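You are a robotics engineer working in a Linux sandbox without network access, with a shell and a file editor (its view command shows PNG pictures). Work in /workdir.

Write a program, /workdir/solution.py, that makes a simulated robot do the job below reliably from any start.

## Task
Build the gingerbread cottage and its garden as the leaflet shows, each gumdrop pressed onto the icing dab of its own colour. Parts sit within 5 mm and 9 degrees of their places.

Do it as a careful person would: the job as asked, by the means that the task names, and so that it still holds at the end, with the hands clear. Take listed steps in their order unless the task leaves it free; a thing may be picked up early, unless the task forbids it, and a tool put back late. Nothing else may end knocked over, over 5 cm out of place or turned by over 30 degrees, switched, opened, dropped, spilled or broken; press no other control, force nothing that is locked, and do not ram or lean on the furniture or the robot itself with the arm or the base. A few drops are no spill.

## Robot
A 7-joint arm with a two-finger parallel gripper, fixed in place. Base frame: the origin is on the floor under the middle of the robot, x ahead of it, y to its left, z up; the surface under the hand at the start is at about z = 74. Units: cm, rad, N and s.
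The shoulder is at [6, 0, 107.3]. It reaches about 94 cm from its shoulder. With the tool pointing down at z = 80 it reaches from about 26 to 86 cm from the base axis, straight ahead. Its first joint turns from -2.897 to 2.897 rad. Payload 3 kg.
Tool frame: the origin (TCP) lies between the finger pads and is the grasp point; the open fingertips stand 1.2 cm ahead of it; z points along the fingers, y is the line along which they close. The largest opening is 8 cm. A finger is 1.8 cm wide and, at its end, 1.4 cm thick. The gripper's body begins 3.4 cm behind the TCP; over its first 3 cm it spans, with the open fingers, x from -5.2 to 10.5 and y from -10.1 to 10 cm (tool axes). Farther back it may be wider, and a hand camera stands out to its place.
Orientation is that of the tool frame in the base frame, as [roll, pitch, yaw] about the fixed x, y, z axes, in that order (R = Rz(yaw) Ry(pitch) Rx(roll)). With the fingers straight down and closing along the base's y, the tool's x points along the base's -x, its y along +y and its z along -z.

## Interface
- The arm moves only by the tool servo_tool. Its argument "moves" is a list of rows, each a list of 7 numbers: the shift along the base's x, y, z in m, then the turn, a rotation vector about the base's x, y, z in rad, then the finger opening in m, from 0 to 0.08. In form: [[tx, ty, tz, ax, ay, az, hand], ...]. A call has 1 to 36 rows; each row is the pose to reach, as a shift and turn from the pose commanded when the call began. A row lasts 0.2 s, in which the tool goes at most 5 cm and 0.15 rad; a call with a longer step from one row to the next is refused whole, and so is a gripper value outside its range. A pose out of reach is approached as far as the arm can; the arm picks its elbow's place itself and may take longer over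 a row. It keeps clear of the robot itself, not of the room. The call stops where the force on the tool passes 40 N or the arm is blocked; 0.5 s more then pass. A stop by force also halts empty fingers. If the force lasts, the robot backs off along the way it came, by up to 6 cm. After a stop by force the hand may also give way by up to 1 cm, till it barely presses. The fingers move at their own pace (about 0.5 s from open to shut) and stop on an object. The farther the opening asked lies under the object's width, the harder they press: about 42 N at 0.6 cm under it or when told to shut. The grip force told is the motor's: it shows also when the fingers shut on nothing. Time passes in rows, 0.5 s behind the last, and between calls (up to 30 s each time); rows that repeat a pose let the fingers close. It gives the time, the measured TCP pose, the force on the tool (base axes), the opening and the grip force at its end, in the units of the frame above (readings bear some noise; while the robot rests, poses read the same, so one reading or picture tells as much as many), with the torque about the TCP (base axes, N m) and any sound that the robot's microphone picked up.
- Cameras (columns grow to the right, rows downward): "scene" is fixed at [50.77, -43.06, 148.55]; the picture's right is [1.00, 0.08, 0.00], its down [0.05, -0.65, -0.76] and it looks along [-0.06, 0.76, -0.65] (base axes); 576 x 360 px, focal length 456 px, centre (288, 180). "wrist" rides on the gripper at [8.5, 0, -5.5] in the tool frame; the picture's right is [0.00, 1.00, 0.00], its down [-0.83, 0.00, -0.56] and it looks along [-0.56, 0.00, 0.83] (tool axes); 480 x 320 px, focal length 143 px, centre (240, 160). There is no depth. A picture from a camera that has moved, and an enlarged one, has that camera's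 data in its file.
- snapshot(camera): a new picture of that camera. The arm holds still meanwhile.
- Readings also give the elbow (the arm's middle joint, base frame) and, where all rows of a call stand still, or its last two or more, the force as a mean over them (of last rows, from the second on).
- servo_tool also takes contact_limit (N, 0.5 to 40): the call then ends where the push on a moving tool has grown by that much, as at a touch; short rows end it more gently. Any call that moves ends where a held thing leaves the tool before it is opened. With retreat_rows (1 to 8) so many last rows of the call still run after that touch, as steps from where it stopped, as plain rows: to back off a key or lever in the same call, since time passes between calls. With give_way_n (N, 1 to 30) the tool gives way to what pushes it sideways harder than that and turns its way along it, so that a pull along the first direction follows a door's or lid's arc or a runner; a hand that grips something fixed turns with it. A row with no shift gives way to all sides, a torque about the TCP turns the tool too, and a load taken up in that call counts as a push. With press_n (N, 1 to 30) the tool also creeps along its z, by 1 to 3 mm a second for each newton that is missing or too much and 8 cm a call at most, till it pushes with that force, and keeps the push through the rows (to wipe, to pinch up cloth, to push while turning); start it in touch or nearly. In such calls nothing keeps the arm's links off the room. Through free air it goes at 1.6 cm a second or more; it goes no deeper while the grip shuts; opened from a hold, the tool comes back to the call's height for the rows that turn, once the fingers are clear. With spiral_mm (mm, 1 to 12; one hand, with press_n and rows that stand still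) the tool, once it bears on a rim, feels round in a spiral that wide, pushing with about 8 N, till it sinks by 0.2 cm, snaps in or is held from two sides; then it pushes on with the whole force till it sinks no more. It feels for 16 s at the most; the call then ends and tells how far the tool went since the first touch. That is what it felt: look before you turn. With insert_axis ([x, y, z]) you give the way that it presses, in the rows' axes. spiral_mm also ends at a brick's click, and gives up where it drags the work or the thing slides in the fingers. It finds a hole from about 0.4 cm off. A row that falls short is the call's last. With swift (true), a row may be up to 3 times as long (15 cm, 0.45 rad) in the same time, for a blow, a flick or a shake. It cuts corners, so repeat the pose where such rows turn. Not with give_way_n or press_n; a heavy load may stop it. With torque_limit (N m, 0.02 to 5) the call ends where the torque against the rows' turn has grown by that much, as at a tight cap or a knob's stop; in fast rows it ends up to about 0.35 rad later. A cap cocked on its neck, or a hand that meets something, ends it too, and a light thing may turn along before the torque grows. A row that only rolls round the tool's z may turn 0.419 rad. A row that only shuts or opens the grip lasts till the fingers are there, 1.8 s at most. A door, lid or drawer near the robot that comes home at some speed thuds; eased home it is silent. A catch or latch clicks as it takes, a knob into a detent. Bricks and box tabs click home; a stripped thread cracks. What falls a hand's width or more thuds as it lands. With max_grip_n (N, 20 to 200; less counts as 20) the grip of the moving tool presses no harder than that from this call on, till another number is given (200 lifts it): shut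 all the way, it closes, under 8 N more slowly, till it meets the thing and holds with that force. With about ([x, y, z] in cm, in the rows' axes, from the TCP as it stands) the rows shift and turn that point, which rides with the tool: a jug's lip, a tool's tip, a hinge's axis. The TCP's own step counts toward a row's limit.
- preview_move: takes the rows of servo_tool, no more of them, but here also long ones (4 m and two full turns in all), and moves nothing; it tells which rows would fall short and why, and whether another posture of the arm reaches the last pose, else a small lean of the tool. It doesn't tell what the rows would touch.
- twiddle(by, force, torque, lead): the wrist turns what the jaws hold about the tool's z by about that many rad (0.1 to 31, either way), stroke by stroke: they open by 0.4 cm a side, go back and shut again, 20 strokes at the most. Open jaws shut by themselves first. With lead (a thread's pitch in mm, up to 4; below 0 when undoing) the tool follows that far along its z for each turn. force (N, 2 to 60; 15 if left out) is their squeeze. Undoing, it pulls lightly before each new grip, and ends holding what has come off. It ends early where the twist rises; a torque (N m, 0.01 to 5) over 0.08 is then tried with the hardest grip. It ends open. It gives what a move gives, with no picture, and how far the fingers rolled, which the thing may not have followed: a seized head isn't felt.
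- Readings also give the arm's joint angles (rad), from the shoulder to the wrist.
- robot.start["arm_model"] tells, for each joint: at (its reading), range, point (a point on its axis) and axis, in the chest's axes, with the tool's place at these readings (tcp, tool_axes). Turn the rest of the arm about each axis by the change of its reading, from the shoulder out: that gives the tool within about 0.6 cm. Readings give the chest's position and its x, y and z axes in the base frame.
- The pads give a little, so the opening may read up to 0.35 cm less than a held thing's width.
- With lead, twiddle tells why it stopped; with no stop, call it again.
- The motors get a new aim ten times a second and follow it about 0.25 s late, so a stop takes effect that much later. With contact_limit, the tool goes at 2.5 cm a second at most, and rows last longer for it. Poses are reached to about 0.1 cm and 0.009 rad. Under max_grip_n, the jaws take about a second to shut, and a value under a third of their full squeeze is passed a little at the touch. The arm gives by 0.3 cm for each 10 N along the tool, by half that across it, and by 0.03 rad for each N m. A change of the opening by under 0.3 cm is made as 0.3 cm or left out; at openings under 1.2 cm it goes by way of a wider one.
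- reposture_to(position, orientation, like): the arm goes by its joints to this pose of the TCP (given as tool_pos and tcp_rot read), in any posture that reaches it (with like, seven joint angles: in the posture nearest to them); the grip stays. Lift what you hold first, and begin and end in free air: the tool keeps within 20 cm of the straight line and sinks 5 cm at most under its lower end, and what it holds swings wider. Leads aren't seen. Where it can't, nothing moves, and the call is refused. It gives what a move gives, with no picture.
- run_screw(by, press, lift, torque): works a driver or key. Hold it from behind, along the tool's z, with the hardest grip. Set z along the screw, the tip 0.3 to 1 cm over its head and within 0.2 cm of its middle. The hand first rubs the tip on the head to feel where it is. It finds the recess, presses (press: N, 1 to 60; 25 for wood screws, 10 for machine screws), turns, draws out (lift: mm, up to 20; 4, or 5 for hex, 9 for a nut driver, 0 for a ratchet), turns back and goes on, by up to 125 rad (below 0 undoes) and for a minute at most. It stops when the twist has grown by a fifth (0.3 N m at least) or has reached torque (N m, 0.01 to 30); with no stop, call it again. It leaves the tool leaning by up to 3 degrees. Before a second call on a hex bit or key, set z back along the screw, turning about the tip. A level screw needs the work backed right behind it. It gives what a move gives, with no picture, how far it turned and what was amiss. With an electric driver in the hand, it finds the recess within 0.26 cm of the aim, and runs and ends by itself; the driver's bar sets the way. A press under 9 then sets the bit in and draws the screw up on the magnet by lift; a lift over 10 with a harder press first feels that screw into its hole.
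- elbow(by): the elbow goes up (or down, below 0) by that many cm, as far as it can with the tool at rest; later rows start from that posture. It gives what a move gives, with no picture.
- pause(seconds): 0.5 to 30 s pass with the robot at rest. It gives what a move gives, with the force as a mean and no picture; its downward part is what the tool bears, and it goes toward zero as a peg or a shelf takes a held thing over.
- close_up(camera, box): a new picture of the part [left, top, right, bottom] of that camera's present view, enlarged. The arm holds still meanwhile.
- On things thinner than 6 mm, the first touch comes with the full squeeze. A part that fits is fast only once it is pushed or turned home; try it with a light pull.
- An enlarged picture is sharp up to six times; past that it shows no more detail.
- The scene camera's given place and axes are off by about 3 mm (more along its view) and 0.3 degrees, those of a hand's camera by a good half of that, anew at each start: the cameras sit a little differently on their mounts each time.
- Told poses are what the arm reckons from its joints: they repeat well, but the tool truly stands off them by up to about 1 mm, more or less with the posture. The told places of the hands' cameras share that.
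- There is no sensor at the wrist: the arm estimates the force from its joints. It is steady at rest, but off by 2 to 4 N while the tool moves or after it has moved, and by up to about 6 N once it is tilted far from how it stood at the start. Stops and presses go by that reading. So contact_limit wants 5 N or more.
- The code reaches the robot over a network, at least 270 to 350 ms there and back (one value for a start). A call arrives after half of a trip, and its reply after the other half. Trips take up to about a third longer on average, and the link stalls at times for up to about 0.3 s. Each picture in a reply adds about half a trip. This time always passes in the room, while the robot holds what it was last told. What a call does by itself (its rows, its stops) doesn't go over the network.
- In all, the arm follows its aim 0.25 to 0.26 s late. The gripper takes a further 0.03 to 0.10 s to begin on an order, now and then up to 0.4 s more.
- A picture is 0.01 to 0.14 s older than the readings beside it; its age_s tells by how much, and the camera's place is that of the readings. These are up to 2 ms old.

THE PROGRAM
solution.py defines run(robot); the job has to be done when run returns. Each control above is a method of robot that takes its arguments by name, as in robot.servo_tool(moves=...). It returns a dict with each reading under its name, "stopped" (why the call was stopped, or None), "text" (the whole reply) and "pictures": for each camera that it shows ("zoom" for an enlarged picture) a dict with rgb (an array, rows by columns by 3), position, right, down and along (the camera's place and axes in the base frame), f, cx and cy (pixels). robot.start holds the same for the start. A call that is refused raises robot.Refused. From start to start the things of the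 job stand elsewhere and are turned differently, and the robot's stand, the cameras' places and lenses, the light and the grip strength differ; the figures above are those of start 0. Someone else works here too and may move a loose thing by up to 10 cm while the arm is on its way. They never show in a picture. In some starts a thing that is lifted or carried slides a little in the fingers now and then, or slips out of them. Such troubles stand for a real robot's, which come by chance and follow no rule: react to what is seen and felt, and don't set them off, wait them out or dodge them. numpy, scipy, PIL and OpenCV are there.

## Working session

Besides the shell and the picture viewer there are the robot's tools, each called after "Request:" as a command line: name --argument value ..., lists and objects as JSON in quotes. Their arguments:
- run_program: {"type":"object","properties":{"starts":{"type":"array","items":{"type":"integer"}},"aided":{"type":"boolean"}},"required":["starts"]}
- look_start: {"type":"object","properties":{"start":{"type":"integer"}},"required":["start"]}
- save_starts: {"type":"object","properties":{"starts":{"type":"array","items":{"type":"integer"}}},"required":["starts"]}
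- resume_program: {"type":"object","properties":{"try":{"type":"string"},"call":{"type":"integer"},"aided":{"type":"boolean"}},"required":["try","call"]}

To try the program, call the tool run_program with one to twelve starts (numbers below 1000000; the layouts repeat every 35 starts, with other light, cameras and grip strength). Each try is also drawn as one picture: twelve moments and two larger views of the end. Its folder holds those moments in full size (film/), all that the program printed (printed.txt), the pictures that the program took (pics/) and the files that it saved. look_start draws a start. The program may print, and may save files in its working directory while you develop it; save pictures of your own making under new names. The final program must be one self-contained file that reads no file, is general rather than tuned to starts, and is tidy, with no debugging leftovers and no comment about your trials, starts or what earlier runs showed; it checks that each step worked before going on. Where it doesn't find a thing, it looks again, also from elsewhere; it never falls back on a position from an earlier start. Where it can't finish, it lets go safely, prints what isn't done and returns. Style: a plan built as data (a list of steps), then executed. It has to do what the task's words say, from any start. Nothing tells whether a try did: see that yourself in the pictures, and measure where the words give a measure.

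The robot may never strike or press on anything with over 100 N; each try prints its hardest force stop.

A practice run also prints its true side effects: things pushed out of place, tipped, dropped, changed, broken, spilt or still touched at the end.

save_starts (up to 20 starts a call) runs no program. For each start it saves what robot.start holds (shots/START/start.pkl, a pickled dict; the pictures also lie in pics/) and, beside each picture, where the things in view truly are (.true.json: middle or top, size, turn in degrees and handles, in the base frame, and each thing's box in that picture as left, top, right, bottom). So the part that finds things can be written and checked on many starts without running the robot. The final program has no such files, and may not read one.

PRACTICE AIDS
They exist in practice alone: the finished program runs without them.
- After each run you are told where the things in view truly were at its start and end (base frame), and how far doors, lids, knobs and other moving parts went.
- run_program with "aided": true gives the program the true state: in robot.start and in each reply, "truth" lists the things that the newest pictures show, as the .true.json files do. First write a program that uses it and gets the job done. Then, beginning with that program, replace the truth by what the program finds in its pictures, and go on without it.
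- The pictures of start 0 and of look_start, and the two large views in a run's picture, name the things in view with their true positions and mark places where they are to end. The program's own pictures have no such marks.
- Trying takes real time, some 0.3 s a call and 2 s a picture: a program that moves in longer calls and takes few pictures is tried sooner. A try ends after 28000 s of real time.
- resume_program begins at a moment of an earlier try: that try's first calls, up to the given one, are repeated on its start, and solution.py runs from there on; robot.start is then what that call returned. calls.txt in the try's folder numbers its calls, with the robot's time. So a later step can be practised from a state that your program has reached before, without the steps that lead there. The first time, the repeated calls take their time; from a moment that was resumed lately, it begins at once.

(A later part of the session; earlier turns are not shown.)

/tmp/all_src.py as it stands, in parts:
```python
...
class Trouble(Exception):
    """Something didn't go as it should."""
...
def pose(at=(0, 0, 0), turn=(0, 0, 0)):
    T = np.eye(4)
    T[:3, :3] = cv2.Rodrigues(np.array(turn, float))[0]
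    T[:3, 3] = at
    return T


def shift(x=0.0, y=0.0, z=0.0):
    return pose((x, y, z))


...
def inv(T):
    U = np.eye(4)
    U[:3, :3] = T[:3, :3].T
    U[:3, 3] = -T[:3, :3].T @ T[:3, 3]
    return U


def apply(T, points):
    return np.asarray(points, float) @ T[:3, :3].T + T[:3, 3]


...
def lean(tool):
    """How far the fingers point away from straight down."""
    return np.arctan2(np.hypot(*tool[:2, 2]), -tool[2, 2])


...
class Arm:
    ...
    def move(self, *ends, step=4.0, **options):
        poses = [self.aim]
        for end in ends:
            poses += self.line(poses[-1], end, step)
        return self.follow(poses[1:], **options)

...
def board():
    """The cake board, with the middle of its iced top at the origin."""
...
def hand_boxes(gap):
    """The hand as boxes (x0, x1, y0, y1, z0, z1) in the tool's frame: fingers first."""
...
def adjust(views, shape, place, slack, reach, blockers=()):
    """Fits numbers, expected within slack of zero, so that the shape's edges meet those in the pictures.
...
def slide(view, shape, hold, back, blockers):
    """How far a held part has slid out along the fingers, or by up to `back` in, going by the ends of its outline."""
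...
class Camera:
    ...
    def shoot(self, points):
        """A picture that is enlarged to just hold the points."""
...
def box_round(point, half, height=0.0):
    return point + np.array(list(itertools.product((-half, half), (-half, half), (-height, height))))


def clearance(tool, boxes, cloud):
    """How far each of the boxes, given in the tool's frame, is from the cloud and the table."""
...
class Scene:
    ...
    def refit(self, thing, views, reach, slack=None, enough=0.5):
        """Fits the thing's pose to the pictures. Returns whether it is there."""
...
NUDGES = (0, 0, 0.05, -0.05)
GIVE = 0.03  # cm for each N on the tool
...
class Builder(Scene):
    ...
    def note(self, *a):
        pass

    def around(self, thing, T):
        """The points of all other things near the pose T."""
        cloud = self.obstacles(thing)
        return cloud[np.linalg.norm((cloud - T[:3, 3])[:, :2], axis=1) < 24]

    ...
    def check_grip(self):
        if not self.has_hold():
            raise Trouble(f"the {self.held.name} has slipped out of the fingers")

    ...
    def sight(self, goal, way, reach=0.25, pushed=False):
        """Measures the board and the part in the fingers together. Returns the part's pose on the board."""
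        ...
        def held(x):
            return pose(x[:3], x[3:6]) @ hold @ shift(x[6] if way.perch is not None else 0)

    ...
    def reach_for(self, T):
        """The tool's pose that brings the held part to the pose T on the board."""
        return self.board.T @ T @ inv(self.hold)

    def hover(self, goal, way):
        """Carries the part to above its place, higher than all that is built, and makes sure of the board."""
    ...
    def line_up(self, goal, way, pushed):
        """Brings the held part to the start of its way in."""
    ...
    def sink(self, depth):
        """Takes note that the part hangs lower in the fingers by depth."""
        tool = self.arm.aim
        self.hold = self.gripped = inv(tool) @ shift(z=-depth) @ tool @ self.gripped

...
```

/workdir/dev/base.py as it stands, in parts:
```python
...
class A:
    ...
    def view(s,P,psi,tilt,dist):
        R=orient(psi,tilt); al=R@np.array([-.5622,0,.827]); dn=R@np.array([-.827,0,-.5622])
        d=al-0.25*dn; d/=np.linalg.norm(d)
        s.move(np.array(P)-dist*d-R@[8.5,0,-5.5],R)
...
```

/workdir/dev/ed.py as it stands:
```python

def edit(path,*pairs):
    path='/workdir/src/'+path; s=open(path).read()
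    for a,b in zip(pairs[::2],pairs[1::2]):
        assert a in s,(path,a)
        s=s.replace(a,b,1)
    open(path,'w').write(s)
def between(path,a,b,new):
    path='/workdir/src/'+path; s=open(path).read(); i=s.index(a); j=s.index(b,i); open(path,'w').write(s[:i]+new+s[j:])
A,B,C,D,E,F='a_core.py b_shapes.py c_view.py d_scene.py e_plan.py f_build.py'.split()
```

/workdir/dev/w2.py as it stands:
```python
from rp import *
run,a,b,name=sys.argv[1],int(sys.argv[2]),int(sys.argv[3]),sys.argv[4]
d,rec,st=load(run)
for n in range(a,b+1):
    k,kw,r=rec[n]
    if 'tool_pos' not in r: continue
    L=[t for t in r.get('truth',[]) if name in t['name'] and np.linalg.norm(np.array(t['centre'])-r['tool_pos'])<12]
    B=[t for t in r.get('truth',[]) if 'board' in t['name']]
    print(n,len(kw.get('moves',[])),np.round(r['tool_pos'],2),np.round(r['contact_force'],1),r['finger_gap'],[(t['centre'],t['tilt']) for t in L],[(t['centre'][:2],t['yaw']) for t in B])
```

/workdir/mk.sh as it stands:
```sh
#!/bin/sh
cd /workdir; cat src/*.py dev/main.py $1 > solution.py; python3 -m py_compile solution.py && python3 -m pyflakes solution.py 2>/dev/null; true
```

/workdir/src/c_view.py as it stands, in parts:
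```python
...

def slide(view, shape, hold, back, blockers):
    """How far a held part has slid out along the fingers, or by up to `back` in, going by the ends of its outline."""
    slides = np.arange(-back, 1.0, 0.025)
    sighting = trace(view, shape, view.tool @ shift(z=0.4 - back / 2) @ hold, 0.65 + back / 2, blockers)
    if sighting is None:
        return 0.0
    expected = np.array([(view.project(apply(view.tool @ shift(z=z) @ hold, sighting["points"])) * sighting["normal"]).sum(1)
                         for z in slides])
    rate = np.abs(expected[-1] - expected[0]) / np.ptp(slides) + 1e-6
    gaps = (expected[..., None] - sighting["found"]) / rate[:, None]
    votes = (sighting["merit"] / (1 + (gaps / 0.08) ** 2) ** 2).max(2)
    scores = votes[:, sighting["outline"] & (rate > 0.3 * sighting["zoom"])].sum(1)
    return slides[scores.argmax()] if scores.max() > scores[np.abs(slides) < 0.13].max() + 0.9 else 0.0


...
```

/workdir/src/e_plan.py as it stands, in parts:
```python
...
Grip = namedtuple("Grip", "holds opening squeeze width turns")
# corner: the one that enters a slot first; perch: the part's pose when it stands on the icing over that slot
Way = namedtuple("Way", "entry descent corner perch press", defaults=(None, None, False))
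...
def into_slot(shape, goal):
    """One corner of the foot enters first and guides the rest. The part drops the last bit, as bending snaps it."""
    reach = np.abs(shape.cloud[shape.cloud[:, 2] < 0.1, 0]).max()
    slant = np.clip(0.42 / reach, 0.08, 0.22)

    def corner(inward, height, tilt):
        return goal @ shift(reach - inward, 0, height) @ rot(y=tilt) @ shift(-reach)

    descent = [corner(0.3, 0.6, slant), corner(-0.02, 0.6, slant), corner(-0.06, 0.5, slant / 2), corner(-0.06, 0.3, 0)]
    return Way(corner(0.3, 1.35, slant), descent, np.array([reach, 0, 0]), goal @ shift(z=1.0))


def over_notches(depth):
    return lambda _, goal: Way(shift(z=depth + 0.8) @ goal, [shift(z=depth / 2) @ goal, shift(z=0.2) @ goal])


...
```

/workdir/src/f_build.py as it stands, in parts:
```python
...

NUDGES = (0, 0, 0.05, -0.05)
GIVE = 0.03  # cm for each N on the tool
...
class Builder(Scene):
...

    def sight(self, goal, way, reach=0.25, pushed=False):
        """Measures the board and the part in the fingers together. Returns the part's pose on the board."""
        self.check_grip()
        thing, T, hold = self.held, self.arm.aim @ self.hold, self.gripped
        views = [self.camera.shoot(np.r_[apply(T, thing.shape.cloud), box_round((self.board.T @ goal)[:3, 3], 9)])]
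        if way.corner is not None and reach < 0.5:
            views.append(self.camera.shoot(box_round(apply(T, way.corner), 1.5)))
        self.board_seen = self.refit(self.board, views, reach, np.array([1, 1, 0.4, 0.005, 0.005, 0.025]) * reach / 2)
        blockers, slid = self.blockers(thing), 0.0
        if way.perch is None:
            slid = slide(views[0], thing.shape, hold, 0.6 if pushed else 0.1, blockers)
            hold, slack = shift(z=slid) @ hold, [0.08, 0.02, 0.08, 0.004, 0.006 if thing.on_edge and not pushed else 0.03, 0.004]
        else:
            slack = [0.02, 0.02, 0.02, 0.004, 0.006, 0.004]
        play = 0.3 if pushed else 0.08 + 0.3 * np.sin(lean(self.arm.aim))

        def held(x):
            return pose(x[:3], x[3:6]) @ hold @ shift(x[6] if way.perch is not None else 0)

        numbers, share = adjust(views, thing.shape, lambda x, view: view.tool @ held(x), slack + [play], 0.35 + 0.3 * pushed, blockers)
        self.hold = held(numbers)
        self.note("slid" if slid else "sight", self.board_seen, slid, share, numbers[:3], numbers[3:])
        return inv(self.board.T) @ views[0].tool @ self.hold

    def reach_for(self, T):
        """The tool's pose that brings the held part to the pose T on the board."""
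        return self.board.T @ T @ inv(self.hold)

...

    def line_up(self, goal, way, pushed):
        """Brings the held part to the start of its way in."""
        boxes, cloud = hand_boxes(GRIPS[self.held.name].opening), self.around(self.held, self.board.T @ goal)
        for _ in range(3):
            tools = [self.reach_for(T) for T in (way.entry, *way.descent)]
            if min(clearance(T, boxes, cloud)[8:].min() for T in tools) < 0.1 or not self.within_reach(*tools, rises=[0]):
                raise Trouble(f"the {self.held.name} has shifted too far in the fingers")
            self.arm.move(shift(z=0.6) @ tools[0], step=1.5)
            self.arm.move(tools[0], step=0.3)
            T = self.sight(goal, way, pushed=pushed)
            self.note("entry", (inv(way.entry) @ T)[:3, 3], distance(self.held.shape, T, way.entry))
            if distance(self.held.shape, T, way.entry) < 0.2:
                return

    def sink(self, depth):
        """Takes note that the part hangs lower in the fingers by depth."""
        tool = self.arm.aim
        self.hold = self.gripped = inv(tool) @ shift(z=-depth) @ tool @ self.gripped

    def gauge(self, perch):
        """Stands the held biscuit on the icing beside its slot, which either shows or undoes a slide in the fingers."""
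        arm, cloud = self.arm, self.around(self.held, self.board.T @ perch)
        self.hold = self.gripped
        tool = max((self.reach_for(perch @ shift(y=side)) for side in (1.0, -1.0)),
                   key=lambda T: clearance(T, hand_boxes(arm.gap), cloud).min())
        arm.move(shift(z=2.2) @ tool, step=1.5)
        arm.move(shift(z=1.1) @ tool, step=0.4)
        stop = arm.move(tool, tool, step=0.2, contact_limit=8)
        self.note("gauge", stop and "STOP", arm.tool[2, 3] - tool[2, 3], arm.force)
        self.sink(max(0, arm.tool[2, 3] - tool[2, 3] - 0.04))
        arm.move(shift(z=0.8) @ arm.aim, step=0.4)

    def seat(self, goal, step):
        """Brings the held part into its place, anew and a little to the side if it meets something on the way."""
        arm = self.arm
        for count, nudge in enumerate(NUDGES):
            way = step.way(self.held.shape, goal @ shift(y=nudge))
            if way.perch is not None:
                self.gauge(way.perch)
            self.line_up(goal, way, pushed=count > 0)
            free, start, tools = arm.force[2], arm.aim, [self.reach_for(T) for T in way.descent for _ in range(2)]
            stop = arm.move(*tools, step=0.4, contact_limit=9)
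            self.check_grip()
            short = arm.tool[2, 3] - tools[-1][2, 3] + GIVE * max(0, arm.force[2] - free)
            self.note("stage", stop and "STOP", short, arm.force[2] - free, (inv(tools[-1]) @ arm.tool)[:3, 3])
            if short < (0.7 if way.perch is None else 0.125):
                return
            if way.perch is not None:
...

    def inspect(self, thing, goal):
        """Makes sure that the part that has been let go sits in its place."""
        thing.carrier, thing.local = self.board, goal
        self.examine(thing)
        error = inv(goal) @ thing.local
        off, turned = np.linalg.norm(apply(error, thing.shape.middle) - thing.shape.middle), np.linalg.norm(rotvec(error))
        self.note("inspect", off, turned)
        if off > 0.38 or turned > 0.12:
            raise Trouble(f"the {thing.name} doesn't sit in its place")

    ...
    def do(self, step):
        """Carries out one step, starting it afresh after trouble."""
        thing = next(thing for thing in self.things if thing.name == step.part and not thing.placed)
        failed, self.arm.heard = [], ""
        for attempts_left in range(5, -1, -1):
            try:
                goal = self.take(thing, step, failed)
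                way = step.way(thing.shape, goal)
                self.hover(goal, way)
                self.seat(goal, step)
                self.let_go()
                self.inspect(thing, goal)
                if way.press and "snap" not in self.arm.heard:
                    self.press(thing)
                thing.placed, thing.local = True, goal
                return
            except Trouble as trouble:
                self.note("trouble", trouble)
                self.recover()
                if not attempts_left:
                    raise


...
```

```bash
cd /workdir/dev && python3 w2.py 041_start112 174 201 door; awk '$1>=163 && $1<=200' ../runs/041_start112/log.txt | cut -c1-150 | grep -v "spot\|refit small"; echo; python3 w2.py 041_start114 142 158 door;  awk '$1>=113 && $1<=161' ../runs/041_start114/log.txt | cut -c1-150 | grep -v "spot\|refit small\|refit big"
```

```text
174 36 [41.1  37.95 93.79] [ 1.  -2.9 -2. ] 0.58 [([42.0, 38.2, 90.7], 9)] [([42.8, 43.3], -51.0)]
175 13 [35.07 44.88 92.87] [ 1.4 -2.4 -0.6] 0.58 [([36.3, 45.8, 90.0], 13)] [([42.8, 43.3], -51.0)]
177 7 [36.24 44.9  83.73] [ 0.8 -0.1  0.3] 0.58 [([38.9, 45.9, 80.9], 0), ([36.9, 45.3, 80.6], 0)] [([42.8, 43.3], -51.0)]
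178 3 [36.23 44.88 82.66] [ 1.7 -1.8 -1. ] 0.58 [([38.9, 45.9, 80.9], 0), ([36.9, 45.3, 79.5], 0)] [([42.8, 43.3], -51.0)]
179 7 [36.26 44.89 81.69] [ 0.3 -2.7  1.3] 0.58 [([38.9, 45.9, 80.9], 0), ([37.0, 45.3, 78.6], 1)] [([42.8, 43.3], -51.0)]
180 2 [36.24 44.92 82.35] [ 1.  -0.8 -1.7] 0.58 [([38.9, 45.9, 80.9], 0), ([37.0, 45.3, 79.2], 1)] [([42.8, 43.3], -51.0)]
181 2 [34.9  45.02 82.63] [ 0.7 -2.7 -1.3] 0.58 [([38.9, 45.9, 80.9], 0), ([36.1, 45.8, 79.7], 12)] [([42.8, 43.3], -51.0)]
182 2 [34.97 45.09 82.  ] [ 2.7 -2.6 -1.8] 0.58 [([38.9, 45.9, 80.9], 0), ([36.2, 45.9, 79.1], 12)] [([42.8, 43.3], -51.0)]
185 1 [34.69 44.98 82.57] [ 1.9 -2.1 -2. ] 0.58 [([38.9, 45.9, 80.9], 0), ([35.9, 45.8, 79.7], 13)] [([42.8, 43.3], -51.0)]
186 2 [34.71 44.98 82.02] [-0.4 -1.3  0.2] 0.58 [([38.9, 45.9, 80.9], 0), ([36.0, 45.8, 79.2], 13)] [([42.8, 43.3], -51.0)]
189 11 [34.47 44.77 81.51] [ 1.5 -3.1 -1.5] 0.58 [([38.9, 45.9, 80.9], 0), ([35.8, 45.8, 79.1], 20)] [([42.8, 43.3], -51.0)]
190 2 [34.37 44.76 82.35] [ 3.4 -1.3 -1.8] 0.58 [([38.9, 45.9, 80.9], 0), ([35.7, 45.8, 80.0], 20)] [([42.8, 43.3], -51.0)]
191 2 [36.08 44.74 83.72] [ 1.6 -2.1 -1.8] 0.58 [([39.0, 45.9, 80.9], 0), ([37.0, 45.4, 81.0], 8)] [([42.8, 43.3], -51.0)]
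192 3 [36.06 44.71 82.55] [ 1.5 -0.7 -0.6] 0.58 [([39.0, 45.9, 80.9], 0), ([37.0, 45.4, 79.9], 8)] [([42.8, 43.3], -51.0)]
193 7 [36.1  44.7  81.48] [ 1.5 -2.4 -1.2] 0.58 [([39.0, 45.9, 80.9], 0), ([37.1, 45.4, 78.8], 8)] [([42.8, 43.3], -51.0)]
194 2 [36.11 44.78 82.3 ] [ 2.8 -1.3 -0.9] 0.58 [([39.0, 45.9, 80.9], 0), ([37.1, 45.4, 79.6], 8)] [([42.8, 43.3], -51.0)]
195 2 [34.72 44.94 82.46] [ 1.5 -2.9 -2.4] 0.58 [([39.0, 46.0, 80.9], 2), ([36.1, 46.0, 80.1], 20)] [([42.8, 43.3], -51.0)]
196 2 [34.82 44.96 81.85] [ 2.1 -1.1 -1.9] 0.58 [([39.0, 46.0, 80.9], 2), ([36.2, 46.0, 79.5], 19)] [([42.8, 43.3], -51.0)]
199 12 [35.51 45.39 80.69] [ 2.9 -1.4 -0.5] 0.61 [([39.0, 46.0, 80.9], 2)] [([42.8, 43.3], -51.0)]
200 1 [35.51 45.39 80.69] [ 3.  -1.4 -0.2] 1.31 [([39.0, 46.0, 80.9], 2)] [([42.8, 43.3], -51.0)]
201 4 [35.46 45.31 84.71] [ 1.7 -1.1 -0.8] 1.31 [([39.0, 46.0, 80.9], 2)] [([42.8, 43.3], -51.0)]
163 refit board 1.0 [0.002 0.076 0.094] [0.0 0.0 0.001]
163 examine 0.929 [-0.005 -0.076 -0.012] [-0.004 0.003 0.001]
163 inspect 0.058 0.005
163 === STEP door clock 307.2
165 choose door 1.912 [0.689 0.0 5.537] 0.296 -0.955
169 refit door 1.0 [0.05 -0.08 -0.002] [0.001 -0.0 0.002]
172 gripped 0.58 6.7
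176 refit board 0.833 [-0.077 0.008 -0.067] [-0.0 -0.0 0.001]
176 sight True 0.0 1.0 [-0.001 -0.014 0.006] [-0.001 -0.005 -0.001 -0.16]
179 gauge None 0.151 [0.3 -2.7 1.3]
184 refit board 0.965 [-0.032 -0.042 0.052] [-0.0 -0.0 0.001]
184 sight True 0.0 1.0 [0.0 -0.003 0.001] [-0.001 -0.0 -0.0 -0.093]
184 entry [-0.201 0.087 -0.048] 0.227
188 refit board 0.967 [-0.035 0.025 0.004] [-0.0 -0.0 -0.001]
188 sight True 0.0 1.0 [0.0 -0.007 0.002] [-0.006 -0.0 -0.001 -0.118]
188 entry [-0.05 0.064 0.025] 0.088
189 STOP stopped in row 7: the force on the tool changed by as much as was asked; the commanded pose now lies [1.5, -3.1, -1.5]
189 stage STOP 0.501 -1.7 [-0.93 0.044 -0.814]
193 gauge None -0.031 [1.5 -2.4 -1.2]
198 refit board 0.966 [-0.021 -0.035 -0.056] [0.0 0.0 0.0]
198 sight True 0.0 1.0 [0.0 -0.008 -0.0] [0.006 0.0 -0.0 -0.042]
198 entry [-0.058 -0.13 0.081] 0.166
199 SOUND heard: crash
199 stage None -0.025 1.4 [0.044 0.081 0.084]

142 5 [76.6  26.54 80.39] [ 1.1 -0.5  0.1] 1.3 [([76.0, 26.1, 77.3], 0)] [([49.2, 38.4], -140.0)]
143 1 [76.6  26.54 80.4 ] [ 0.3 -1.  -0.8] 0.59 [([76.1, 26.1, 77.4], 0)] [([49.2, 38.4], -140.0)]
144 4 [76.58 26.57 83.86] [ 1.4 -1.1 -1.5] 0.59 [([76.0, 26.1, 80.8], 0)] [([49.2, 38.4], -140.0)]
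145 26 [50.75 46.19 92.81] [ 1.2 -2.5 -0.6] 0.59 [([51.6, 45.1, 89.9], 12)] [([49.2, 38.4], -140.0)]
147 7 [50.76 44.9  83.78] [ 1.2  1.2 -0.8] 0.59 [([51.8, 42.3, 80.9], 0), ([51.2, 44.3, 80.7], 0)] [([49.2, 38.4], -140.0)]
148 3 [50.73 44.95 82.68] [ 0.2 -2.4  1.1] 0.59 [([51.8, 42.3, 80.9], 0), ([51.2, 44.4, 79.6], 0)] [([49.2, 38.4], -140.0)]
149 7 [50.76 44.92 81.62] [ 2.6 -1.8  0.1] 0.59 [([51.8, 42.3, 80.9], 0), ([51.2, 44.3, 78.6], 0)] [([49.2, 38.4], -140.0)]
150 2 [50.76 44.89 82.37] [ 0.8  0.9 -0.2] 0.59 [([51.8, 42.3, 80.9], 0), ([51.2, 44.3, 79.3], 0)] [([49.2, 38.4], -140.0)]
151 2 [51.01 46.26 82.51] [ 0.1 -1.6 -1.6] 0.59 [([51.8, 42.3, 80.9], 0), ([51.9, 45.2, 79.7], 13)] [([49.2, 38.4], -140.0)]
152 2 [50.93 46.27 81.98] [ 0.1 -1.   1.9] 0.59 [([51.8, 42.3, 80.9], 0), ([51.8, 45.2, 79.1], 13)] [([49.2, 38.4], -140.0)]
155 11 [51.41 45.7  81.03] [-0.5 -2.   1.7] 0.59 [([51.8, 42.3, 80.9], 0), ([52.0, 44.9, 78.6], 4)] [([49.2, 38.4], -140.0)]
156 1 [51.44 45.7  80.94] [ 0.3 -1.4 -1.3] 1.28 [([51.8, 42.3, 80.9], 0), ([52.0, 44.7, 78.5], 4)] [([49.2, 38.4], -140.0)]
157 4 [51.37 45.68 84.9 ] [ 0.7 -0.8 -0.6] 1.28 [([51.8, 42.3, 80.9], 0), ([49.8, 43.3, 76.3], 90)] [([49.2, 38.4], -140.0)]
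158 22 [47.81 41.63 92.39] [ 0.9 -0.2 -0.8] 1.28 [] [([49.2, 38.4], -140.0)]
113 refit board 0.981 [-0.027 0.067 -0.092] [0.0 0.0 0.0]
113 examine 1.0 [0.005 0.049 0.038] [0.0 -0.0 -0.001]
113 inspect 0.06 0.001
113 === STEP doorway gable clock 216.5
115 choose doorway gable 0.0 [0.0 -0.0 9.0] -0.0 1.0
119 refit doorway gable 1.0 [-0.11 -0.017 0.007] [0.006 0.0 -0.003]
122 gripped 0.61 4.2
125 refit board 0.969 [-0.004 -0.091 -0.047] [0.0 0.001 0.003]
125 sight True 0.0 0.897 [0.147 -0.009 0.03] [0.001 0.002 -0.002 0.0]
128 refit board 0.981 [-0.005 0.042 0.015] [0.0 0.0 -0.002]
128 sight True 0.0 0.849 [0.151 -0.005 0.031] [0.001 0.002 -0.002 0.0]
128 entry [0.001 -0.041 -0.015] 0.077
129 STOP stopped in row 19: the force on the tool changed by as much as was asked; the commanded pose now lie [-0.4, 0.8, 0.3]
129 stage STOP 0.556 1.2 [0.036 0.116 -0.519]
134 refit board 0.964 [0.013 0.042 0.018] [-0.0 0.0 0.0]
134 examine 0.91 [-0.083 0.057 0.043] [-0.0 0.001 -0.007]
134 inspect 0.104 0.008
134 === STEP door clock 258.1
136 choose door 2.108 [0.645 0.0 5.547] 0.149 -0.989
140 refit door 1.0 [-0.007 0.103 -0.002] [-0.002 -0.0 -0.002]
143 gripped 0.59 4.0
146 refit board 0.969 [-0.002 0.053 0.053] [-0.0 0.0 0.001]
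146 sight True 0.0 1.0 [0.0 -0.013 0.002] [-0.005 -0.001 -0.002 -0.032]
149 gauge None 0.08 [2.6 -1.8 0.1]
154 refit board 0.962 [-0.022 -0.015 0.053] [-0.0 -0.0 0.0]
154 sight True 0.0 1.0 [0.0 -0.009 -0.0] [0.0 0.0 -0.0 -0.023]
154 entry [-0.087 -0.025 -0.012] 0.092
155 stage None 0.094 -0.2 [0.025 0.002 -0.091]
159 refit board 0.863 [0.132 -0.014 0.005] [0.0 -0.0 -0.004]
161 refit board 1.0 [0.004 -0.035 0.01] [-0.0 -0.0 0.001]
161 trouble the door isn't where it should be
```

```bash
cd /workdir/dev && python3 w2.py 041_start112 80 95 wall | cut -c1-170;  awk '$1>=80 && $1<=96' ../runs/041_start112/log.txt | cut -c1-150
```

```text
80 30 [42.48 45.71 90.87] [ 0.9 -1.3 -1.9] 0.58 [([42.4, 45.5, 87.3], 5)] [([42.8, 43.3], -51.0)]
81 4 [45.56 46.02 91.01] [ 1.6 -1.7 -2.3] 0.58 [([45.4, 45.8, 87.5], 5)] [([42.8, 43.3], -51.0)]
83 4 [44.85 46.58 85.36] [ 1.   1.2 -3.9] 0.58 [([45.0, 46.5, 81.8], 1), ([40.0, 52.2, 78.5], 0)] [([42.8, 43.3], -51.0)]
84 3 [44.82 46.6  84.27] [ 0.1 -1.3  0.5] 0.58 [([44.9, 46.5, 80.7], 1), ([40.0, 52.2, 78.5], 0)] [([42.8, 43.3], -51.0)]
85 7 [44.75 46.57 83.16] [ 0.9 -2.1 -1.2] 0.58 [([44.9, 46.4, 79.6], 1), ([40.0, 52.2, 78.5], 0)] [([42.8, 43.3], -51.0)]
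86 2 [44.8  46.55 83.99] [ 0.5 -0.5 -1.4] 0.58 [([44.9, 46.4, 80.4], 1), ([40.0, 52.2, 78.5], 0)] [([42.8, 43.3], -51.0)]
87 1 [45.55 45.96 84.67] [ 1.5 -0.5 -2.4] 0.58 [([45.4, 45.7, 81.1], 5), ([40.0, 52.2, 78.5], 0)] [([42.8, 43.3], -51.0)]
88 2 [45.62 45.96 84.04] [ 0.   0.1 -1. ] 0.58 [([45.5, 45.7, 80.5], 5), ([40.0, 52.2, 78.5], 0)] [([42.8, 43.3], -51.0)]
91 11 [45.49 45.77 82.48] [ 0.2 -0.4  1.7] 0.58 [([45.7, 45.9, 79.0], 5), ([40.0, 52.2, 78.4], 0)] [([42.8, 43.3], -51.0)]
92 1 [45.49 45.77 82.47] [ 1.  -0.2  0.5] 1.47 [([45.7, 45.9, 79.0], 5), ([40.0, 52.2, 78.4], 0)] [([42.8, 43.3], -51.0)]
93 4 [45.49 45.8  86.53] [ 0.  -1.1 -2.7] 1.47 [([45.7, 46.0, 79.0], 5), ([40.0, 52.2, 78.4], 0)] [([42.8, 43.3], -51.0)]
94 15 [50.16 43.91 93.35] [ 0.2 -0.8 -1.2] 1.47 [] [([42.8, 43.3], -51.0)]
82 refit board 0.927 [0.002 -0.005 -0.018] [-0.0 0.001 -0.001]
82 sight True 0.0 0.939 [0.0 -0.011 0.001] [-0.008 0.0 0.001 0.008]
85 gauge None -0.022 [0.9 -2.1 -1.2]
90 refit board 0.987 [0.006 -0.029 -0.003] [0.0 0.0 0.0]
90 sight True 0.0 0.96 [0.0 -0.012 0.001] [-0.012 0.001 0.0 0.008]
90 entry [-0.008 -0.013 0.024] 0.126
91 stage None 0.083 2.7 [0.15 0.024 -0.002]
95 refit board 0.926 [0.008 0.045 0.001] [-0.0 -0.0 0.0]
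95 examine 0.94 [0.67 0.022 0.464] [0.002 -0.084 -0.002]
95 inspect 0.591 0.084
95 trouble the wall doesn't sit in its place
```

```bash
cd /workdir/dev && cat > e_tmp.py <<'EOF'
from ed import *
between(F,'    def sight(self','    def reach_for','''    def sight(self, goal, way, reach=0.25):
        """Measures the board and the part in the fingers together. Returns the part's pose on the board."""
        self.check_grip()
        thing, T = self.held, self.arm.aim @ self.hold
        views = [self.camera.shoot(np.r_[apply(T, thing.shape.cloud), box_round((self.board.T @ goal)[:3, 3], 9)])]
        if way.corner is not None and reach < 0.5:
            views.append(self.camera.shoot(box_round(apply(T, way.corner), 1.5)))
        self.board_seen = self.refit(self.board, views, reach, np.array([1, 1, 0.4, 0.005, 0.005, 0.025]) * reach / 2)
        blockers, slid = self.blockers(thing), 0.0
        if way.corner is None:
            slid = slide(views[0], thing.shape, self.gripped, blockers)
            slack = [0.08, 0.02, 0.08, 0.004, 0.006 if thing.on_edge else 0.03, 0.004, 0.01]
        else:
            slack = [0.02, 0.02, 0.02, 0.004, 0.006, 0.004, 0.08 + 0.3 * np.sin(lean(self.arm.aim))]

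        def hold(x):
            return pose(x[:3], x[3:6]) @ shift(z=slid) @ self.gripped @ shift(x[6])

        numbers, share = adjust(views, thing.shape, lambda x, view: view.tool @ hold(x), slack, 0.35, blockers)
        self.hold = hold(numbers)
        self.note("slid" if slid else "sight", self.board_seen, slid, share, numbers[:3], numbers[3:])
        return inv(self.board.T) @ views[0].tool @ self.hold

''')
edit(F,'def line_up(self, goal, way, pushed):','def line_up(self, goal, way):','T = self.sight(goal, way, pushed=pushed)','T = self.sight(goal, way)')
between(F,'    def sink(self','    def inspect','''    def sink(self, depth):
        """Takes note that the part hangs lower in the fingers by depth."""
        tool = self.arm.aim
        self.hold = self.gripped = inv(tool) @ shift(z=-depth) @ tool @ self.gripped

    def gauge(self, goal, way):
        """Stands the held biscuit on the icing beside its slot, which either shows or undoes a slide in the fingers."""
        arm, cloud = self.arm, self.around(self.held, self.board.T @ goal)
        self.hold = self.gripped
        tool = max((self.reach_for(goal @ shift(0, side, way.depth)) for side in (1.0, -1.0)),
                   key=lambda T: clearance(T, hand_boxes(arm.gap), cloud).min())
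        arm.move(shift(z=2.2) @ tool, step=1.5)
        arm.move(shift(z=1.1) @ tool, step=0.4)
        stop = arm.move(tool, tool, step=0.2, contact_limit=8)
        self.note("gauge", stop and "STOP", arm.tool[2, 3] - tool[2, 3], arm.force)
        self.sink(max(0, arm.tool[2, 3] - tool[2, 3] - 0.04))
        arm.move(shift(z=0.8) @ arm.aim, step=0.4)

    def seat(self, goal, way):
        """Lowers the held part into its place; a hand that ends too high has met something on the way."""
        arm = self.arm
        free, start, tools = arm.force[2], arm.aim, [self.reach_for(T) for T in way.descent for _ in range(2)]
        stop = arm.move(*tools, step=0.4, contact_limit=9)
        self.check_grip()
        short = arm.tool[2, 3] - tools[-1][2, 3] + GIVE * max(0, arm.force[2] - free)
        self.note("stage", stop and "STOP", short, arm.force[2] - free, (inv(tools[-1]) @ arm.tool)[:3, 3])
        if short > way.play:
            self.misses += 1
            self.sink(min(0, arm.tool[2, 3] - self.reach_for(shift(z=way.depth) @ goal)[2, 3]))
            arm.move(shift(z=max(0, start[2, 3] - arm.aim[2, 3])) @ arm.aim, step=0.6)
            raise Trouble(f"the {self.held.name} doesn't go into its place")

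''')
edit(F,'''        failed, self.arm.heard = [], ""
''','''        failed, self.misses, self.arm.heard = [], 0, ""
''','''                way = step.way(thing.shape, goal)
                self.hover(goal, way)
                self.seat(goal, step)
''','''                way = step.way(thing.shape, goal @ shift(y=NUDGES[self.misses]))
                self.hover(goal, way)
                if way.corner is not None:
                    self.gauge(goal, way)
                self.line_up(goal, way)
                self.seat(goal, way)
''','NUDGES = (0, 0, 0.05, -0.05)','NUDGES = (0, 0, 0.05, -0.05, 0.1, -0.1)')
between(E,'# corner: the one','Step = ','''# depth: how far the part sinks in; play: how far the hand may end short; corner: the one that enters a slot first
Way = namedtuple("Way", "entry descent depth play corner press", defaults=(0.0, 0.7, None, False))
''')
edit(E,'descent, np.array([reach, 0, 0]), goal @ shift(z=1.0))','descent, 1.0, 0.125, np.array([reach, 0, 0]))',
 '[shift(z=depth / 2) @ goal, shift(z=0.2) @ goal])','[shift(z=depth / 2) @ goal, shift(z=0.2) @ goal], depth, 1.0)')
edit(C,'def slide(view, shape, hold, back, blockers):','def slide(view, shape, hold, blockers):','along the fingers, or by up to `back` in, going','along the fingers, going',
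 'np.arange(-back, 1.0, 0.025)','np.arange(-0.1, 1.0, 0.025)','view.tool @ shift(z=0.4 - back / 2) @ hold, 0.65 + back / 2, blockers','view.tool @ shift(z=0.35) @ hold, 0.7, blockers')
EOF
python3 e_tmp.py; cd .. && ./mk.sh && grep -n "perch\|pushed\|planned" src/*.py
```

```text
(no output)
```

Request:
run_program --starts '[115,116,117,118,119,120,121,122]' --aided true

```text
start 115: the program ran to its end; ended at 858 s after 419 calls; force stops 0; side effects: none; picture: runs/042_start115/film.png
truly, at the start (base frame, cm): iced cake board middle [52.9, -3.9, 75.1], turned 15.0 degrees; gingerbread side wall middle [65.4, 21.4, 78.2], turned 11.0 degrees; doorway gable middle [63.9, 28.8, 79.7], turned 11.0 degrees; gingerbread roof panel middle [47.5, 44.9, 75.0], turned 154.0 degrees; gingerbread fence middle [62.9, -31.6, 76.9], turned 5.0 degrees; gingerbread side wall middle [66.1, 17.6, 78.2], turned 11.0 degrees; window gable middle [64.6, 25.1, 79.7], turned 11.0 degrees; gingerbread roof panel middle [44.7, 24.3, 75.0], turned -116.0 degrees; gingerbread fence middle [63.2, -35.2, 76.9], turned 5.0 degrees; forked tree half middle [64.0, -46.0, 78.8], turned 5.0 degrees; pointed tree half middle [63.7, -42.4, 79.1], turned 5.0 degrees; red gingerbread door middle [63.4, -38.8, 77.3], turned 5.0 degrees; wafer roll middle [39.2, -29.3, 74.7], turned -167.0 degrees; red gumdrop middle [51.2, -26.9, 75.5], turned -154.0 degrees; yellow gumdrop middle [77.1, -31.2, 75.0], turned -33.0 degrees; green gumdrop middle [72.3, -24.5, 75.0], turned 178.0 degrees
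truly, at the end (base frame, cm): iced cake board middle [53.0, -3.9, 75.1], turned 15.0 degrees; gingerbread side wall middle [51.8, -0.5, 78.4], turned -75.0 degrees; doorway gable middle [48.9, -6.3, 80.9], turned 15.0 degrees; gingerbread roof panel middle [43.9, -2.8, 83.9], turned -166.0 degrees; gingerbread fence middle [56.6, -12.7, 77.1], turned -165.0 degrees; gingerbread side wall middle [43.7, -2.7, 78.4], turned 105.0 degrees; window gable middle [46.5, 3.0, 80.9], turned 15.0 degrees; gingerbread roof panel middle [51.7, -0.7, 83.9], turned 14.0 degrees; gingerbread fence middle [45.7, -15.7, 77.1], turned 15.0 degrees; forked tree half middle [60.2, 3.7, 79.0], turned 15.0 degrees; pointed tree half middle [60.3, 3.7, 80.3], turned -75.0 degrees; red gingerbread door middle [47.9, -8.7, 77.5], turned 105.0 degrees; wafer roll middle [47.8, -1.8, 86.6], turned -166.0 degrees; red gumdrop middle [56.7, -8.3, 77.2], turned 27.0 degrees; yellow gumdrop middle [60.5, -5.0, 77.2], turned -3.0 degrees; green gumdrop middle [62.3, -9.7, 77.2], turned 42.0 degrees

start 116: the program ran to its end; ended at 878 s after 418 calls; force stops 0; side effects: none; picture: runs/042_start116/film.png
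truly, at the start (base frame, cm): iced cake board middle [57.1, 38.8, 75.1], turned -45.0 degrees; gingerbread side wall middle [42.7, 61.8, 78.2], turned 33.0 degrees; doorway gable middle [38.6, 68.2, 79.7], turned 33.0 degrees; gingerbread roof panel middle [31.0, 47.4, 75.0], turned 52.0 degrees; gingerbread fence middle [78.5, 29.6, 76.9], turned 26.0 degrees; gingerbread side wall middle [44.7, 58.6, 78.2], turned 33.0 degrees; window gable middle [40.6, 65.0, 79.7], turned 33.0 degrees; gingerbread roof panel middle [14.6, 66.3, 75.0], turned -40.0 degrees; gingerbread fence middle [80.1, 26.4, 76.9], turned 26.0 degrees; forked tree half middle [84.9, 16.7, 78.8], turned 26.0 degrees; pointed tree half middle [83.3, 20.0, 79.1], turned 26.0 degrees; red gingerbread door middle [81.7, 23.2, 77.3], turned 26.0 degrees; wafer roll middle [65.2, 10.1, 74.7], turned 48.0 degrees; red gumdrop middle [48.0, 22.8, 75.0], turned -134.0 degrees; yellow gumdrop middle [43.3, 30.9, 75.0], turned -177.0 degrees; green gumdrop middle [71.8, -4.0, 75.0], turned 79.0 degrees
truly, at the end (base frame, cm): iced cake board middle [57.2, 38.9, 75.1], turned -45.0 degrees; gingerbread side wall middle [59.4, 41.5, 78.4], turned -135.0 degrees; doorway gable middle [53.0, 41.0, 80.9], turned -45.0 degrees; gingerbread roof panel middle [59.4, 41.7, 83.9], turned 135.0 degrees; gingerbread fence middle [51.4, 31.2, 77.1], turned 135.0 degrees; gingerbread side wall middle [53.4, 47.4, 78.4], turned 45.0 degrees; window gable middle [59.8, 47.9, 80.9], turned -44.0 degrees; gingerbread roof panel middle [53.5, 47.3, 83.9], turned 135.0 degrees; gingerbread fence middle [43.4, 39.2, 77.1], turned -45.0 degrees; forked tree half middle [67.5, 36.5, 79.0], turned 135.0 degrees; pointed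 tree half middle [67.4, 36.5, 80.3], turned -135.0 degrees; red gingerbread door middle [50.4, 40.7, 77.5], turned 46.0 degrees; wafer roll middle [56.5, 44.6, 86.6], turned 135.0 degrees; red gumdrop middle [55.3, 33.4, 77.2], turned -119.0 degrees; yellow gumdrop middle [60.1, 31.8, 77.2], turned -163.0 degrees; green gumdrop middle [56.9, 27.9, 77.2], turned -96.0 degrees

start 117: the program ran to its end; ended at 459 s after 225 calls; force stops 0; side effects: none; picture: runs/042_start117/film.png
truly, at the start (base frame, cm): iced cake board middle [39.7, 46.5, 75.1], turned 145.0 degrees; gingerbread side wall middle [21.6, 71.5, 78.2], turned 28.0 degrees; doorway gable middle [18.0, 78.3, 79.7], turned 28.0 degrees; gingerbread roof panel middle [10.4, 56.2, 75.0], turned 41.0 degrees; gingerbread fence middle [60.6, 34.1, 76.9], turned 44.0 degrees; gingerbread side wall middle [23.3, 68.2, 78.2], turned 28.0 degrees; window gable middle [19.8, 74.9, 79.7], turned 28.0 degrees; gingerbread roof panel middle [-2.4, 71.9, 75.0], turned -119.0 degrees; gingerbread fence middle [63.1, 31.5, 76.9], turned 44.0 degrees; forked tree half middle [70.6, 23.7, 78.8], turned 44.0 degrees; pointed tree half middle [68.1, 26.3, 79.1], turned 44.0 degrees; red gingerbread door middle [65.6, 28.9, 77.3], turned 44.0 degrees; wafer roll middle [57.3, 20.7, 75.2], turned 160.0 degrees; red gumdrop middle [44.8, 17.8, 75.0], turned 19.0 degrees; yellow gumdrop middle [66.8, 44.2, 75.0], turned 106.0 degrees; green gumdrop middle [64.1, 3.7, 75.0], turned 91.0 degrees
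truly, at the end (base frame, cm): iced cake board middle [39.7, 46.5, 75.1], turned 145.0 degrees; gingerbread side wall middle [37.9, 43.5, 78.4], turned -125.0 degrees; doorway gable middle [44.1, 45.1, 80.9], turned 145.0 degrees; gingerbread roof panel middle [38.1, 43.4, 83.9], turned -34.0 degrees; gingerbread fence middle [60.6, 34.1, 76.9], turned 44.0 degrees; gingerbread side wall middle [44.8, 38.7, 78.4], turned 55.0 degrees; window gable middle [38.7, 37.1, 80.9], turned 145.0 degrees; gingerbread roof panel middle [44.7, 38.8, 83.9], turned -34.0 degrees; gingerbread fence middle [63.1, 31.5, 76.9], turned 44.0 degrees; forked tree half middle [70.6, 23.7, 78.8], turned 44.0 degrees; pointed tree half middle [68.1, 26.3, 79.1], turned 44.0 degrees; wafer roll middle [57.4, 20.8, 75.2], turned 160.0 degrees; red gumdrop middle [44.8, 17.8, 75.0], turned 19.0 degrees; yellow gumdrop middle [66.8, 44.2, 75.0], turned 106.0 degrees; green gumdrop middle [64.1, 3.7, 75.0], turned 91.0 degrees; purple gumdrop middle [49.5, 15.6, 75.0], turned -34.0 degrees
Stopped because the fingers met something beside the wafer. Not done: wafer, forked tree, pointed tree, fence, fence, red gumdrop, yellow gumdrop, green gumdrop, purple gumdrop.

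start 118: the program ran to its end; ended at 933 s after 446 calls; force stops 1, the hardest at 48 N; side effects: none; picture: runs/042_start118/film.png
truly, at the start (base frame, cm): iced cake board middle [36.1, 57.0, 75.1], turned 142.0 degrees; gingerbread side wall middle [17.1, 75.1, 78.2], turned 24.0 degrees; doorway gable middle [14.1, 82.1, 79.7], turned 24.0 degrees; gingerbread roof panel middle [0.3, 67.1, 75.0], turned 125.0 degrees; gingerbread fence middle [59.4, 49.6, 76.9], turned 69.0 degrees; gingerbread side wall middle [18.7, 71.7, 78.2], turned 24.0 degrees; window gable middle [15.6, 78.6, 79.7], turned 24.0 degrees; gingerbread roof panel middle [-11.8, 76.8, 75.0], turned 95.0 degrees; gingerbread fence middle [62.7, 48.4, 76.9], turned 69.0 degrees; forked tree half middle [72.9, 44.6, 78.8], turned 69.0 degrees; pointed tree half middle [69.5, 45.9, 79.1], turned 69.0 degrees; red gingerbread door middle [66.1, 47.1, 77.3], turned 69.0 degrees; wafer roll middle [59.5, 18.6, 75.0], turned 40.0 degrees; red gumdrop middle [33.5, 35.5, 75.0], turned 119.0 degrees; yellow gumdrop middle [38.3, 22.1, 75.0], turned 38.0 degrees; purple gumdrop middle [57.3, 13.6, 75.0], turned -112.0 degrees
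truly, at the end (base frame, cm): iced cake board middle [36.2, 57.0, 75.1], turned 142.0 degrees; gingerbread side wall middle [34.3, 54.1, 78.4], turned 52.0 degrees; doorway gable middle [40.5, 55.3, 80.9], turned 142.0 degrees; gingerbread roof panel middle [34.4, 54.0, 83.9], turned 143.0 degrees; gingerbread fence middle [41.0, 65.2, 77.1], turned 142.0 degrees; gingerbread side wall middle [40.9, 48.9, 78.4], turned 52.0 degrees; window gable middle [34.6, 47.7, 80.9], turned 143.0 degrees; gingerbread roof panel middle [40.8, 49.1, 83.9], turned -37.0 degrees; gingerbread fence middle [49.9, 58.3, 77.1], turned 142.0 degrees; forked tree half middle [25.6, 58.2, 79.0], turned 142.0 degrees; pointed tree half middle [25.6, 58.2, 80.3], turned 52.0 degrees; wafer roll middle [37.6, 51.6, 86.6], turned 143.0 degrees; red gumdrop middle [37.4, 62.6, 77.2], turned -48.0 degrees; yellow gumdrop middle [32.5, 63.6, 77.2], turned -15.0 degrees; green gumdrop middle [35.2, 67.9, 77.2], turned 35.0 degrees; purple gumdrop middle [30.2, 68.2, 77.2], turned -120.0 degrees

start 119: the program ran to its end; ended at 339 s after 154 calls; force stops 0; side effects: gb gable1 broken; picture: runs/042_start119/film.png
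truly, at the start (base frame, cm): iced cake board middle [48.6, 56.1, 75.1], turned -44.0 degrees; gingerbread side wall middle [27.0, 74.1, 78.2], turned 43.0 degrees; doorway gable middle [21.9, 79.6, 79.7], turned 43.0 degrees; gingerbread roof panel middle [18.0, 60.6, 75.0], turned 55.0 degrees; gingerbread fence middle [64.7, 45.5, 76.9], turned 48.0 degrees; gingerbread side wall middle [29.6, 71.3, 78.2], turned 43.0 degrees; window gable middle [24.5, 76.9, 79.7], turned 43.0 degrees; gingerbread roof panel middle [3.1, 83.0, 75.0], turned -175.0 degrees; gingerbread fence middle [67.4, 43.1, 76.9], turned 48.0 degrees; forked tree half middle [75.4, 35.8, 78.8], turned 48.0 degrees; pointed tree half middle [72.7, 38.2, 79.1], turned 48.0 degrees; red gingerbread door middle [70.1, 40.7, 77.3], turned 48.0 degrees; wafer roll middle [52.3, 25.6, 74.7], turned -132.0 degrees; red gumdrop middle [26.7, 45.8, 75.0], turned 164.0 degrees; yellow gumdrop middle [59.2, 29.3, 75.5], turned -166.0 degrees; green gumdrop middle [61.3, 37.4, 75.5], turned -114.0 degrees
truly, at the end (base frame, cm): iced cake board middle [48.6, 56.1, 75.1], turned -44.0 degrees; gingerbread side wall middle [50.8, 58.9, 78.4], turned 45.0 degrees; doorway gable middle [22.1, 79.4, 79.7], turned 43.0 degrees; gingerbread roof panel middle [18.0, 60.6, 75.0], turned 55.0 degrees; gingerbread fence middle [64.7, 45.5, 76.9], turned 48.0 degrees; gingerbread side wall middle [44.9, 64.8, 78.4], turned 45.0 degrees; window gable middle [7.1, -2008.2, -5995.1], turned 43.0 degrees; gingerbread roof panel middle [3.1, 83.0, 75.0], turned -175.0 degrees; gingerbread fence middle [67.4, 43.1, 76.9], turned 48.0 degrees; forked tree half middle [75.4, 35.8, 78.8], turned 48.0 degrees; pointed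 tree half middle [72.7, 38.2, 79.1], turned 48.0 degrees; red gingerbread door middle [70.1, 40.7, 77.3], turned 48.0 degrees; wafer roll middle [52.3, 25.6, 74.7], turned -132.0 degrees; red gumdrop middle [26.7, 45.8, 75.0], turned 164.0 degrees; yellow gumdrop middle [59.2, 29.3, 75.5], turned -166.0 degrees; green gumdrop middle [61.3, 37.4, 75.5], turned -114.0 degrees
Stopped because the window gable isn't where it should be. Not done: window gable, doorway gable, door, roof, roof, wafer, forked tree, pointed tree, fence, fence, red gumdrop, yellow gumdrop, green gumdrop, purple gumdrop.

start 120: the program ran to its end; ended at 835 s after 404 calls; force stops 0; side effects: none; picture: runs/042_start120/film.png
truly, at the start (base frame, cm): iced cake board middle [36.5, 42.6, 75.1], turned 116.0 degrees; gingerbread side wall middle [24.0, 67.3, 78.2], turned 45.0 degrees; doorway gable middle [18.6, 72.6, 79.7], turned 45.0 degrees; gingerbread roof panel middle [11.9, 58.5, 75.0], turned 41.0 degrees; gingerbread fence middle [59.2, 35.5, 76.9], turned 45.0 degrees; gingerbread side wall middle [26.6, 64.6, 78.2], turned 45.0 degrees; window gable middle [21.3, 69.9, 79.7], turned 45.0 degrees; gingerbread roof panel middle [3.3, 77.4, 75.0], turned -100.0 degrees; gingerbread fence middle [61.8, 33.0, 76.9], turned 45.0 degrees; forked tree half middle [69.4, 25.3, 78.8], turned 45.0 degrees; pointed tree half middle [66.9, 27.9, 79.1], turned 45.0 degrees; red gingerbread door middle [64.3, 30.4, 77.3], turned 45.0 degrees; wafer roll middle [74.2, 14.5, 74.7], turned -41.0 degrees; red gumdrop middle [64.2, 13.8, 75.0], turned 164.0 degrees; yellow gumdrop middle [57.7, 13.3, 75.3], turned -112.0 degrees; green gumdrop middle [67.8, 38.5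, 75.0], turned -53.0 degrees
truly, at the end (base frame, cm): iced cake board middle [36.4, 42.6, 75.1], turned 116.0 degrees; doorway gable middle [39.6, 39.2, 80.9], turned 116.0 degrees; gingerbread roof panel middle [33.5, 40.7, 83.9], turned 116.0 degrees; gingerbread fence middle [44.5, 47.8, 77.1], turned 116.0 degrees; gingerbread side wall middle [37.1, 33.3, 78.4], turned -154.0 degrees; window gable middle [31.0, 35.0, 80.9], turned 116.0 degrees; gingerbread roof panel middle [37.1, 33.5, 83.9], turned 116.0 degrees; gingerbread fence middle [49.3, 37.8, 77.1], turned 116.0 degrees; forked tree half middle [27.6, 48.3, 79.0], turned 116.0 degrees; pointed tree half middle [27.6, 48.4, 80.3], turned 26.0 degrees; wafer roll middle [35.3, 37.1, 86.6], turned -64.0 degrees; red gumdrop middle [40.0, 47.2, 77.2], turned 86.0 degrees; yellow gumdrop middle [36.1, 50.2, 77.2], turned 117.0 degrees; green gumdrop middle [40.4, 52.9, 77.2], turned -87.0 degrees; purple gumdrop middle [36.1, 55.3, 77.2], turned -174.0 degrees; wide slotted block middle [22.6, 68.6, 75.0], turned -45.0 degrees

start 121: the program ran to its end; ended at 798 s after 376 calls; force stops 1, the hardest at 40 N; side effects: gb tree0 broken; picture: runs/042_start121/film.png
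truly, at the start (base frame, cm): iced cake board middle [34.5, 39.3, 75.1], turned -131.0 degrees; gingerbread side wall middle [18.6, 64.7, 78.2], turned 34.0 degrees; doorway gable middle [14.3, 71.0, 79.7], turned 34.0 degrees; gingerbread roof panel middle [7.5, 51.3, 75.0], turned -13.0 degrees; gingerbread fence middle [59.9, 30.8, 76.9], turned 59.0 degrees; gingerbread side wall middle [20.8, 61.6, 78.2], turned 34.0 degrees; window gable middle [16.5, 67.9, 79.7], turned 34.0 degrees; gingerbread roof panel middle [-4.2, 67.1, 75.0], turned -131.0 degrees; gingerbread fence middle [63.0, 28.9, 76.9], turned 59.0 degrees; forked tree half middle [72.3, 23.3, 78.8], turned 59.0 degrees; pointed tree half middle [69.2, 25.2, 79.1], turned 59.0 degrees; red gingerbread door middle [66.1, 27.1, 77.3], turned 59.0 degrees; wafer roll middle [58.6, 19.4, 75.2], turned -127.0 degrees; red gumdrop middle [52.8, 33.5, 75.0], turned -118.0 degrees; yellow gumdrop middle [56.5, 15.0, 75.5], turned 128.0 degrees; green gumdrop middle [41.2, 15.2, 75.0], turned -112.0 degrees
truly, at the end (base frame, cm): iced cake board middle [34.5, 39.3, 75.1], turned -131.0 degrees; gingerbread side wall middle [37.3, 37.2, 78.4], turned -41.0 degrees; gingerbread roof panel middle [37.4, 37.3, 83.9], turned -131.0 degrees; gingerbread fence middle [60.1, 30.7, 76.9], turned 59.0 degrees; gingerbread side wall middle [42.8, 43.5, 78.4], turned -41.0 degrees; window gable middle [43.6, 37.2, 80.9], turned -131.0 degrees; gingerbread roof panel middle [42.7, 43.4, 83.9], turned -131.0 degrees; gingerbread fence middle [63.2, 28.8, 76.9], turned 59.0 degrees; forked tree half middle [-215.3, -2231.2, -5996.0], turned -131.0 degrees; pointed tree half middle [69.3, 25.1, 79.1], turned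 59.0 degrees; wafer roll middle [40.1, 40.3, 86.6], turned 49.0 degrees; red gumdrop middle [52.8, 33.5, 75.0], turned -118.0 degrees; yellow gumdrop middle [56.6, 15.0, 75.5], turned 129.0 degrees; green gumdrop middle [41.2, 15.2, 75.0], turned -112.0 degrees; purple gumdrop middle [72.3, 8.2, 75.0], turned -155.0 degrees; blue sweet tile middle [52.2, 21.6, 74.5], turned -45.0 degrees
Stopped because the forked tree isn't where it should be. Not done: forked tree, pointed tree, fence, fence, red gumdrop, yellow gumdrop, green gumdrop, purple gumdrop.

start 122: the program ran to its end; ended at 985 s after 450 calls; force stops 0; side effects: none; picture: runs/042_start122/film.png
truly, at the start (base frame, cm): iced cake board middle [48.1, 44.4, 75.1], turned -43.0 degrees; gingerbread side wall middle [33.3, 65.2, 78.2], turned 21.0 degrees; doorway gable middle [30.6, 72.2, 79.7], turned 21.0 degrees; gingerbread roof panel middle [22.6, 52.9, 75.0], turned 57.0 degrees; gingerbread fence middle [66.3, 35.5, 76.9], turned 45.0 degrees; gingerbread side wall middle [34.7, 61.6, 78.2], turned 21.0 degrees; window gable middle [32.0, 68.7, 79.7], turned 21.0 degrees; gingerbread roof panel middle [9.2, 71.0, 75.0], turned -91.0 degrees; gingerbread fence middle [68.9, 33.0, 76.9], turned 45.0 degrees; forked tree half middle [76.5, 25.3, 78.8], turned 45.0 degrees; pointed tree half middle [74.0, 27.9, 79.1], turned 45.0 degrees; red gingerbread door middle [71.4, 30.4, 77.3], turned 45.0 degrees; wafer roll middle [75.9, 9.5, 74.7], turned -79.0 degrees; red gumdrop middle [43.4, 24.7, 75.0], turned -80.0 degrees; yellow gumdrop middle [68.8, 47.1, 75.0], turned -6.0 degrees; green gumdrop middle [56.7, 9.2, 75.0], turned -125.0 degrees
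truly, at the end (base frame, cm): iced cake board middle [48.1, 44.5, 75.1], turned -43.0 degrees; gingerbread side wall middle [50.3, 47.2, 78.4], turned 47.0 degrees; doorway gable middle [43.9, 46.5, 80.9], turned -43.0 degrees; gingerbread roof panel middle [50.2, 47.3, 83.9], turned 137.0 degrees; gingerbread fence middle [66.2, 35.6, 76.9], turned 45.0 degrees; gingerbread side wall middle [44.1, 52.9, 78.4], turned 47.0 degrees; window gable middle [50.5, 53.5, 80.9], turned -43.0 degrees; gingerbread roof panel middle [44.2, 52.7, 83.9], turned 137.0 degrees; gingerbread fence middle [69.0, 33.3, 76.9], turned 46.0 degrees; forked tree half middle [58.4, 42.4, 79.0], turned -43.0 degrees; pointed tree half middle [58.4, 42.4, 80.3], turned 47.0 degrees; red gingerbread door middle [41.3, 46.1, 77.5], turned -133.0 degrees; wafer roll middle [47.2, 50.1, 86.6], turned 137.0 degrees; red gumdrop middle [43.4, 24.7, 75.0], turned -80.0 degrees; yellow gumdrop middle [68.8, 47.1, 75.0], turned -6.0 degrees; green gumdrop middle [56.7, 9.2, 75.0], turned -125.0 degrees
Stopped because the fence has shifted too far in the fingers. Not done: fence, fence, red gumdrop, yellow gumdrop, green gumdrop, purple gumdrop.
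```

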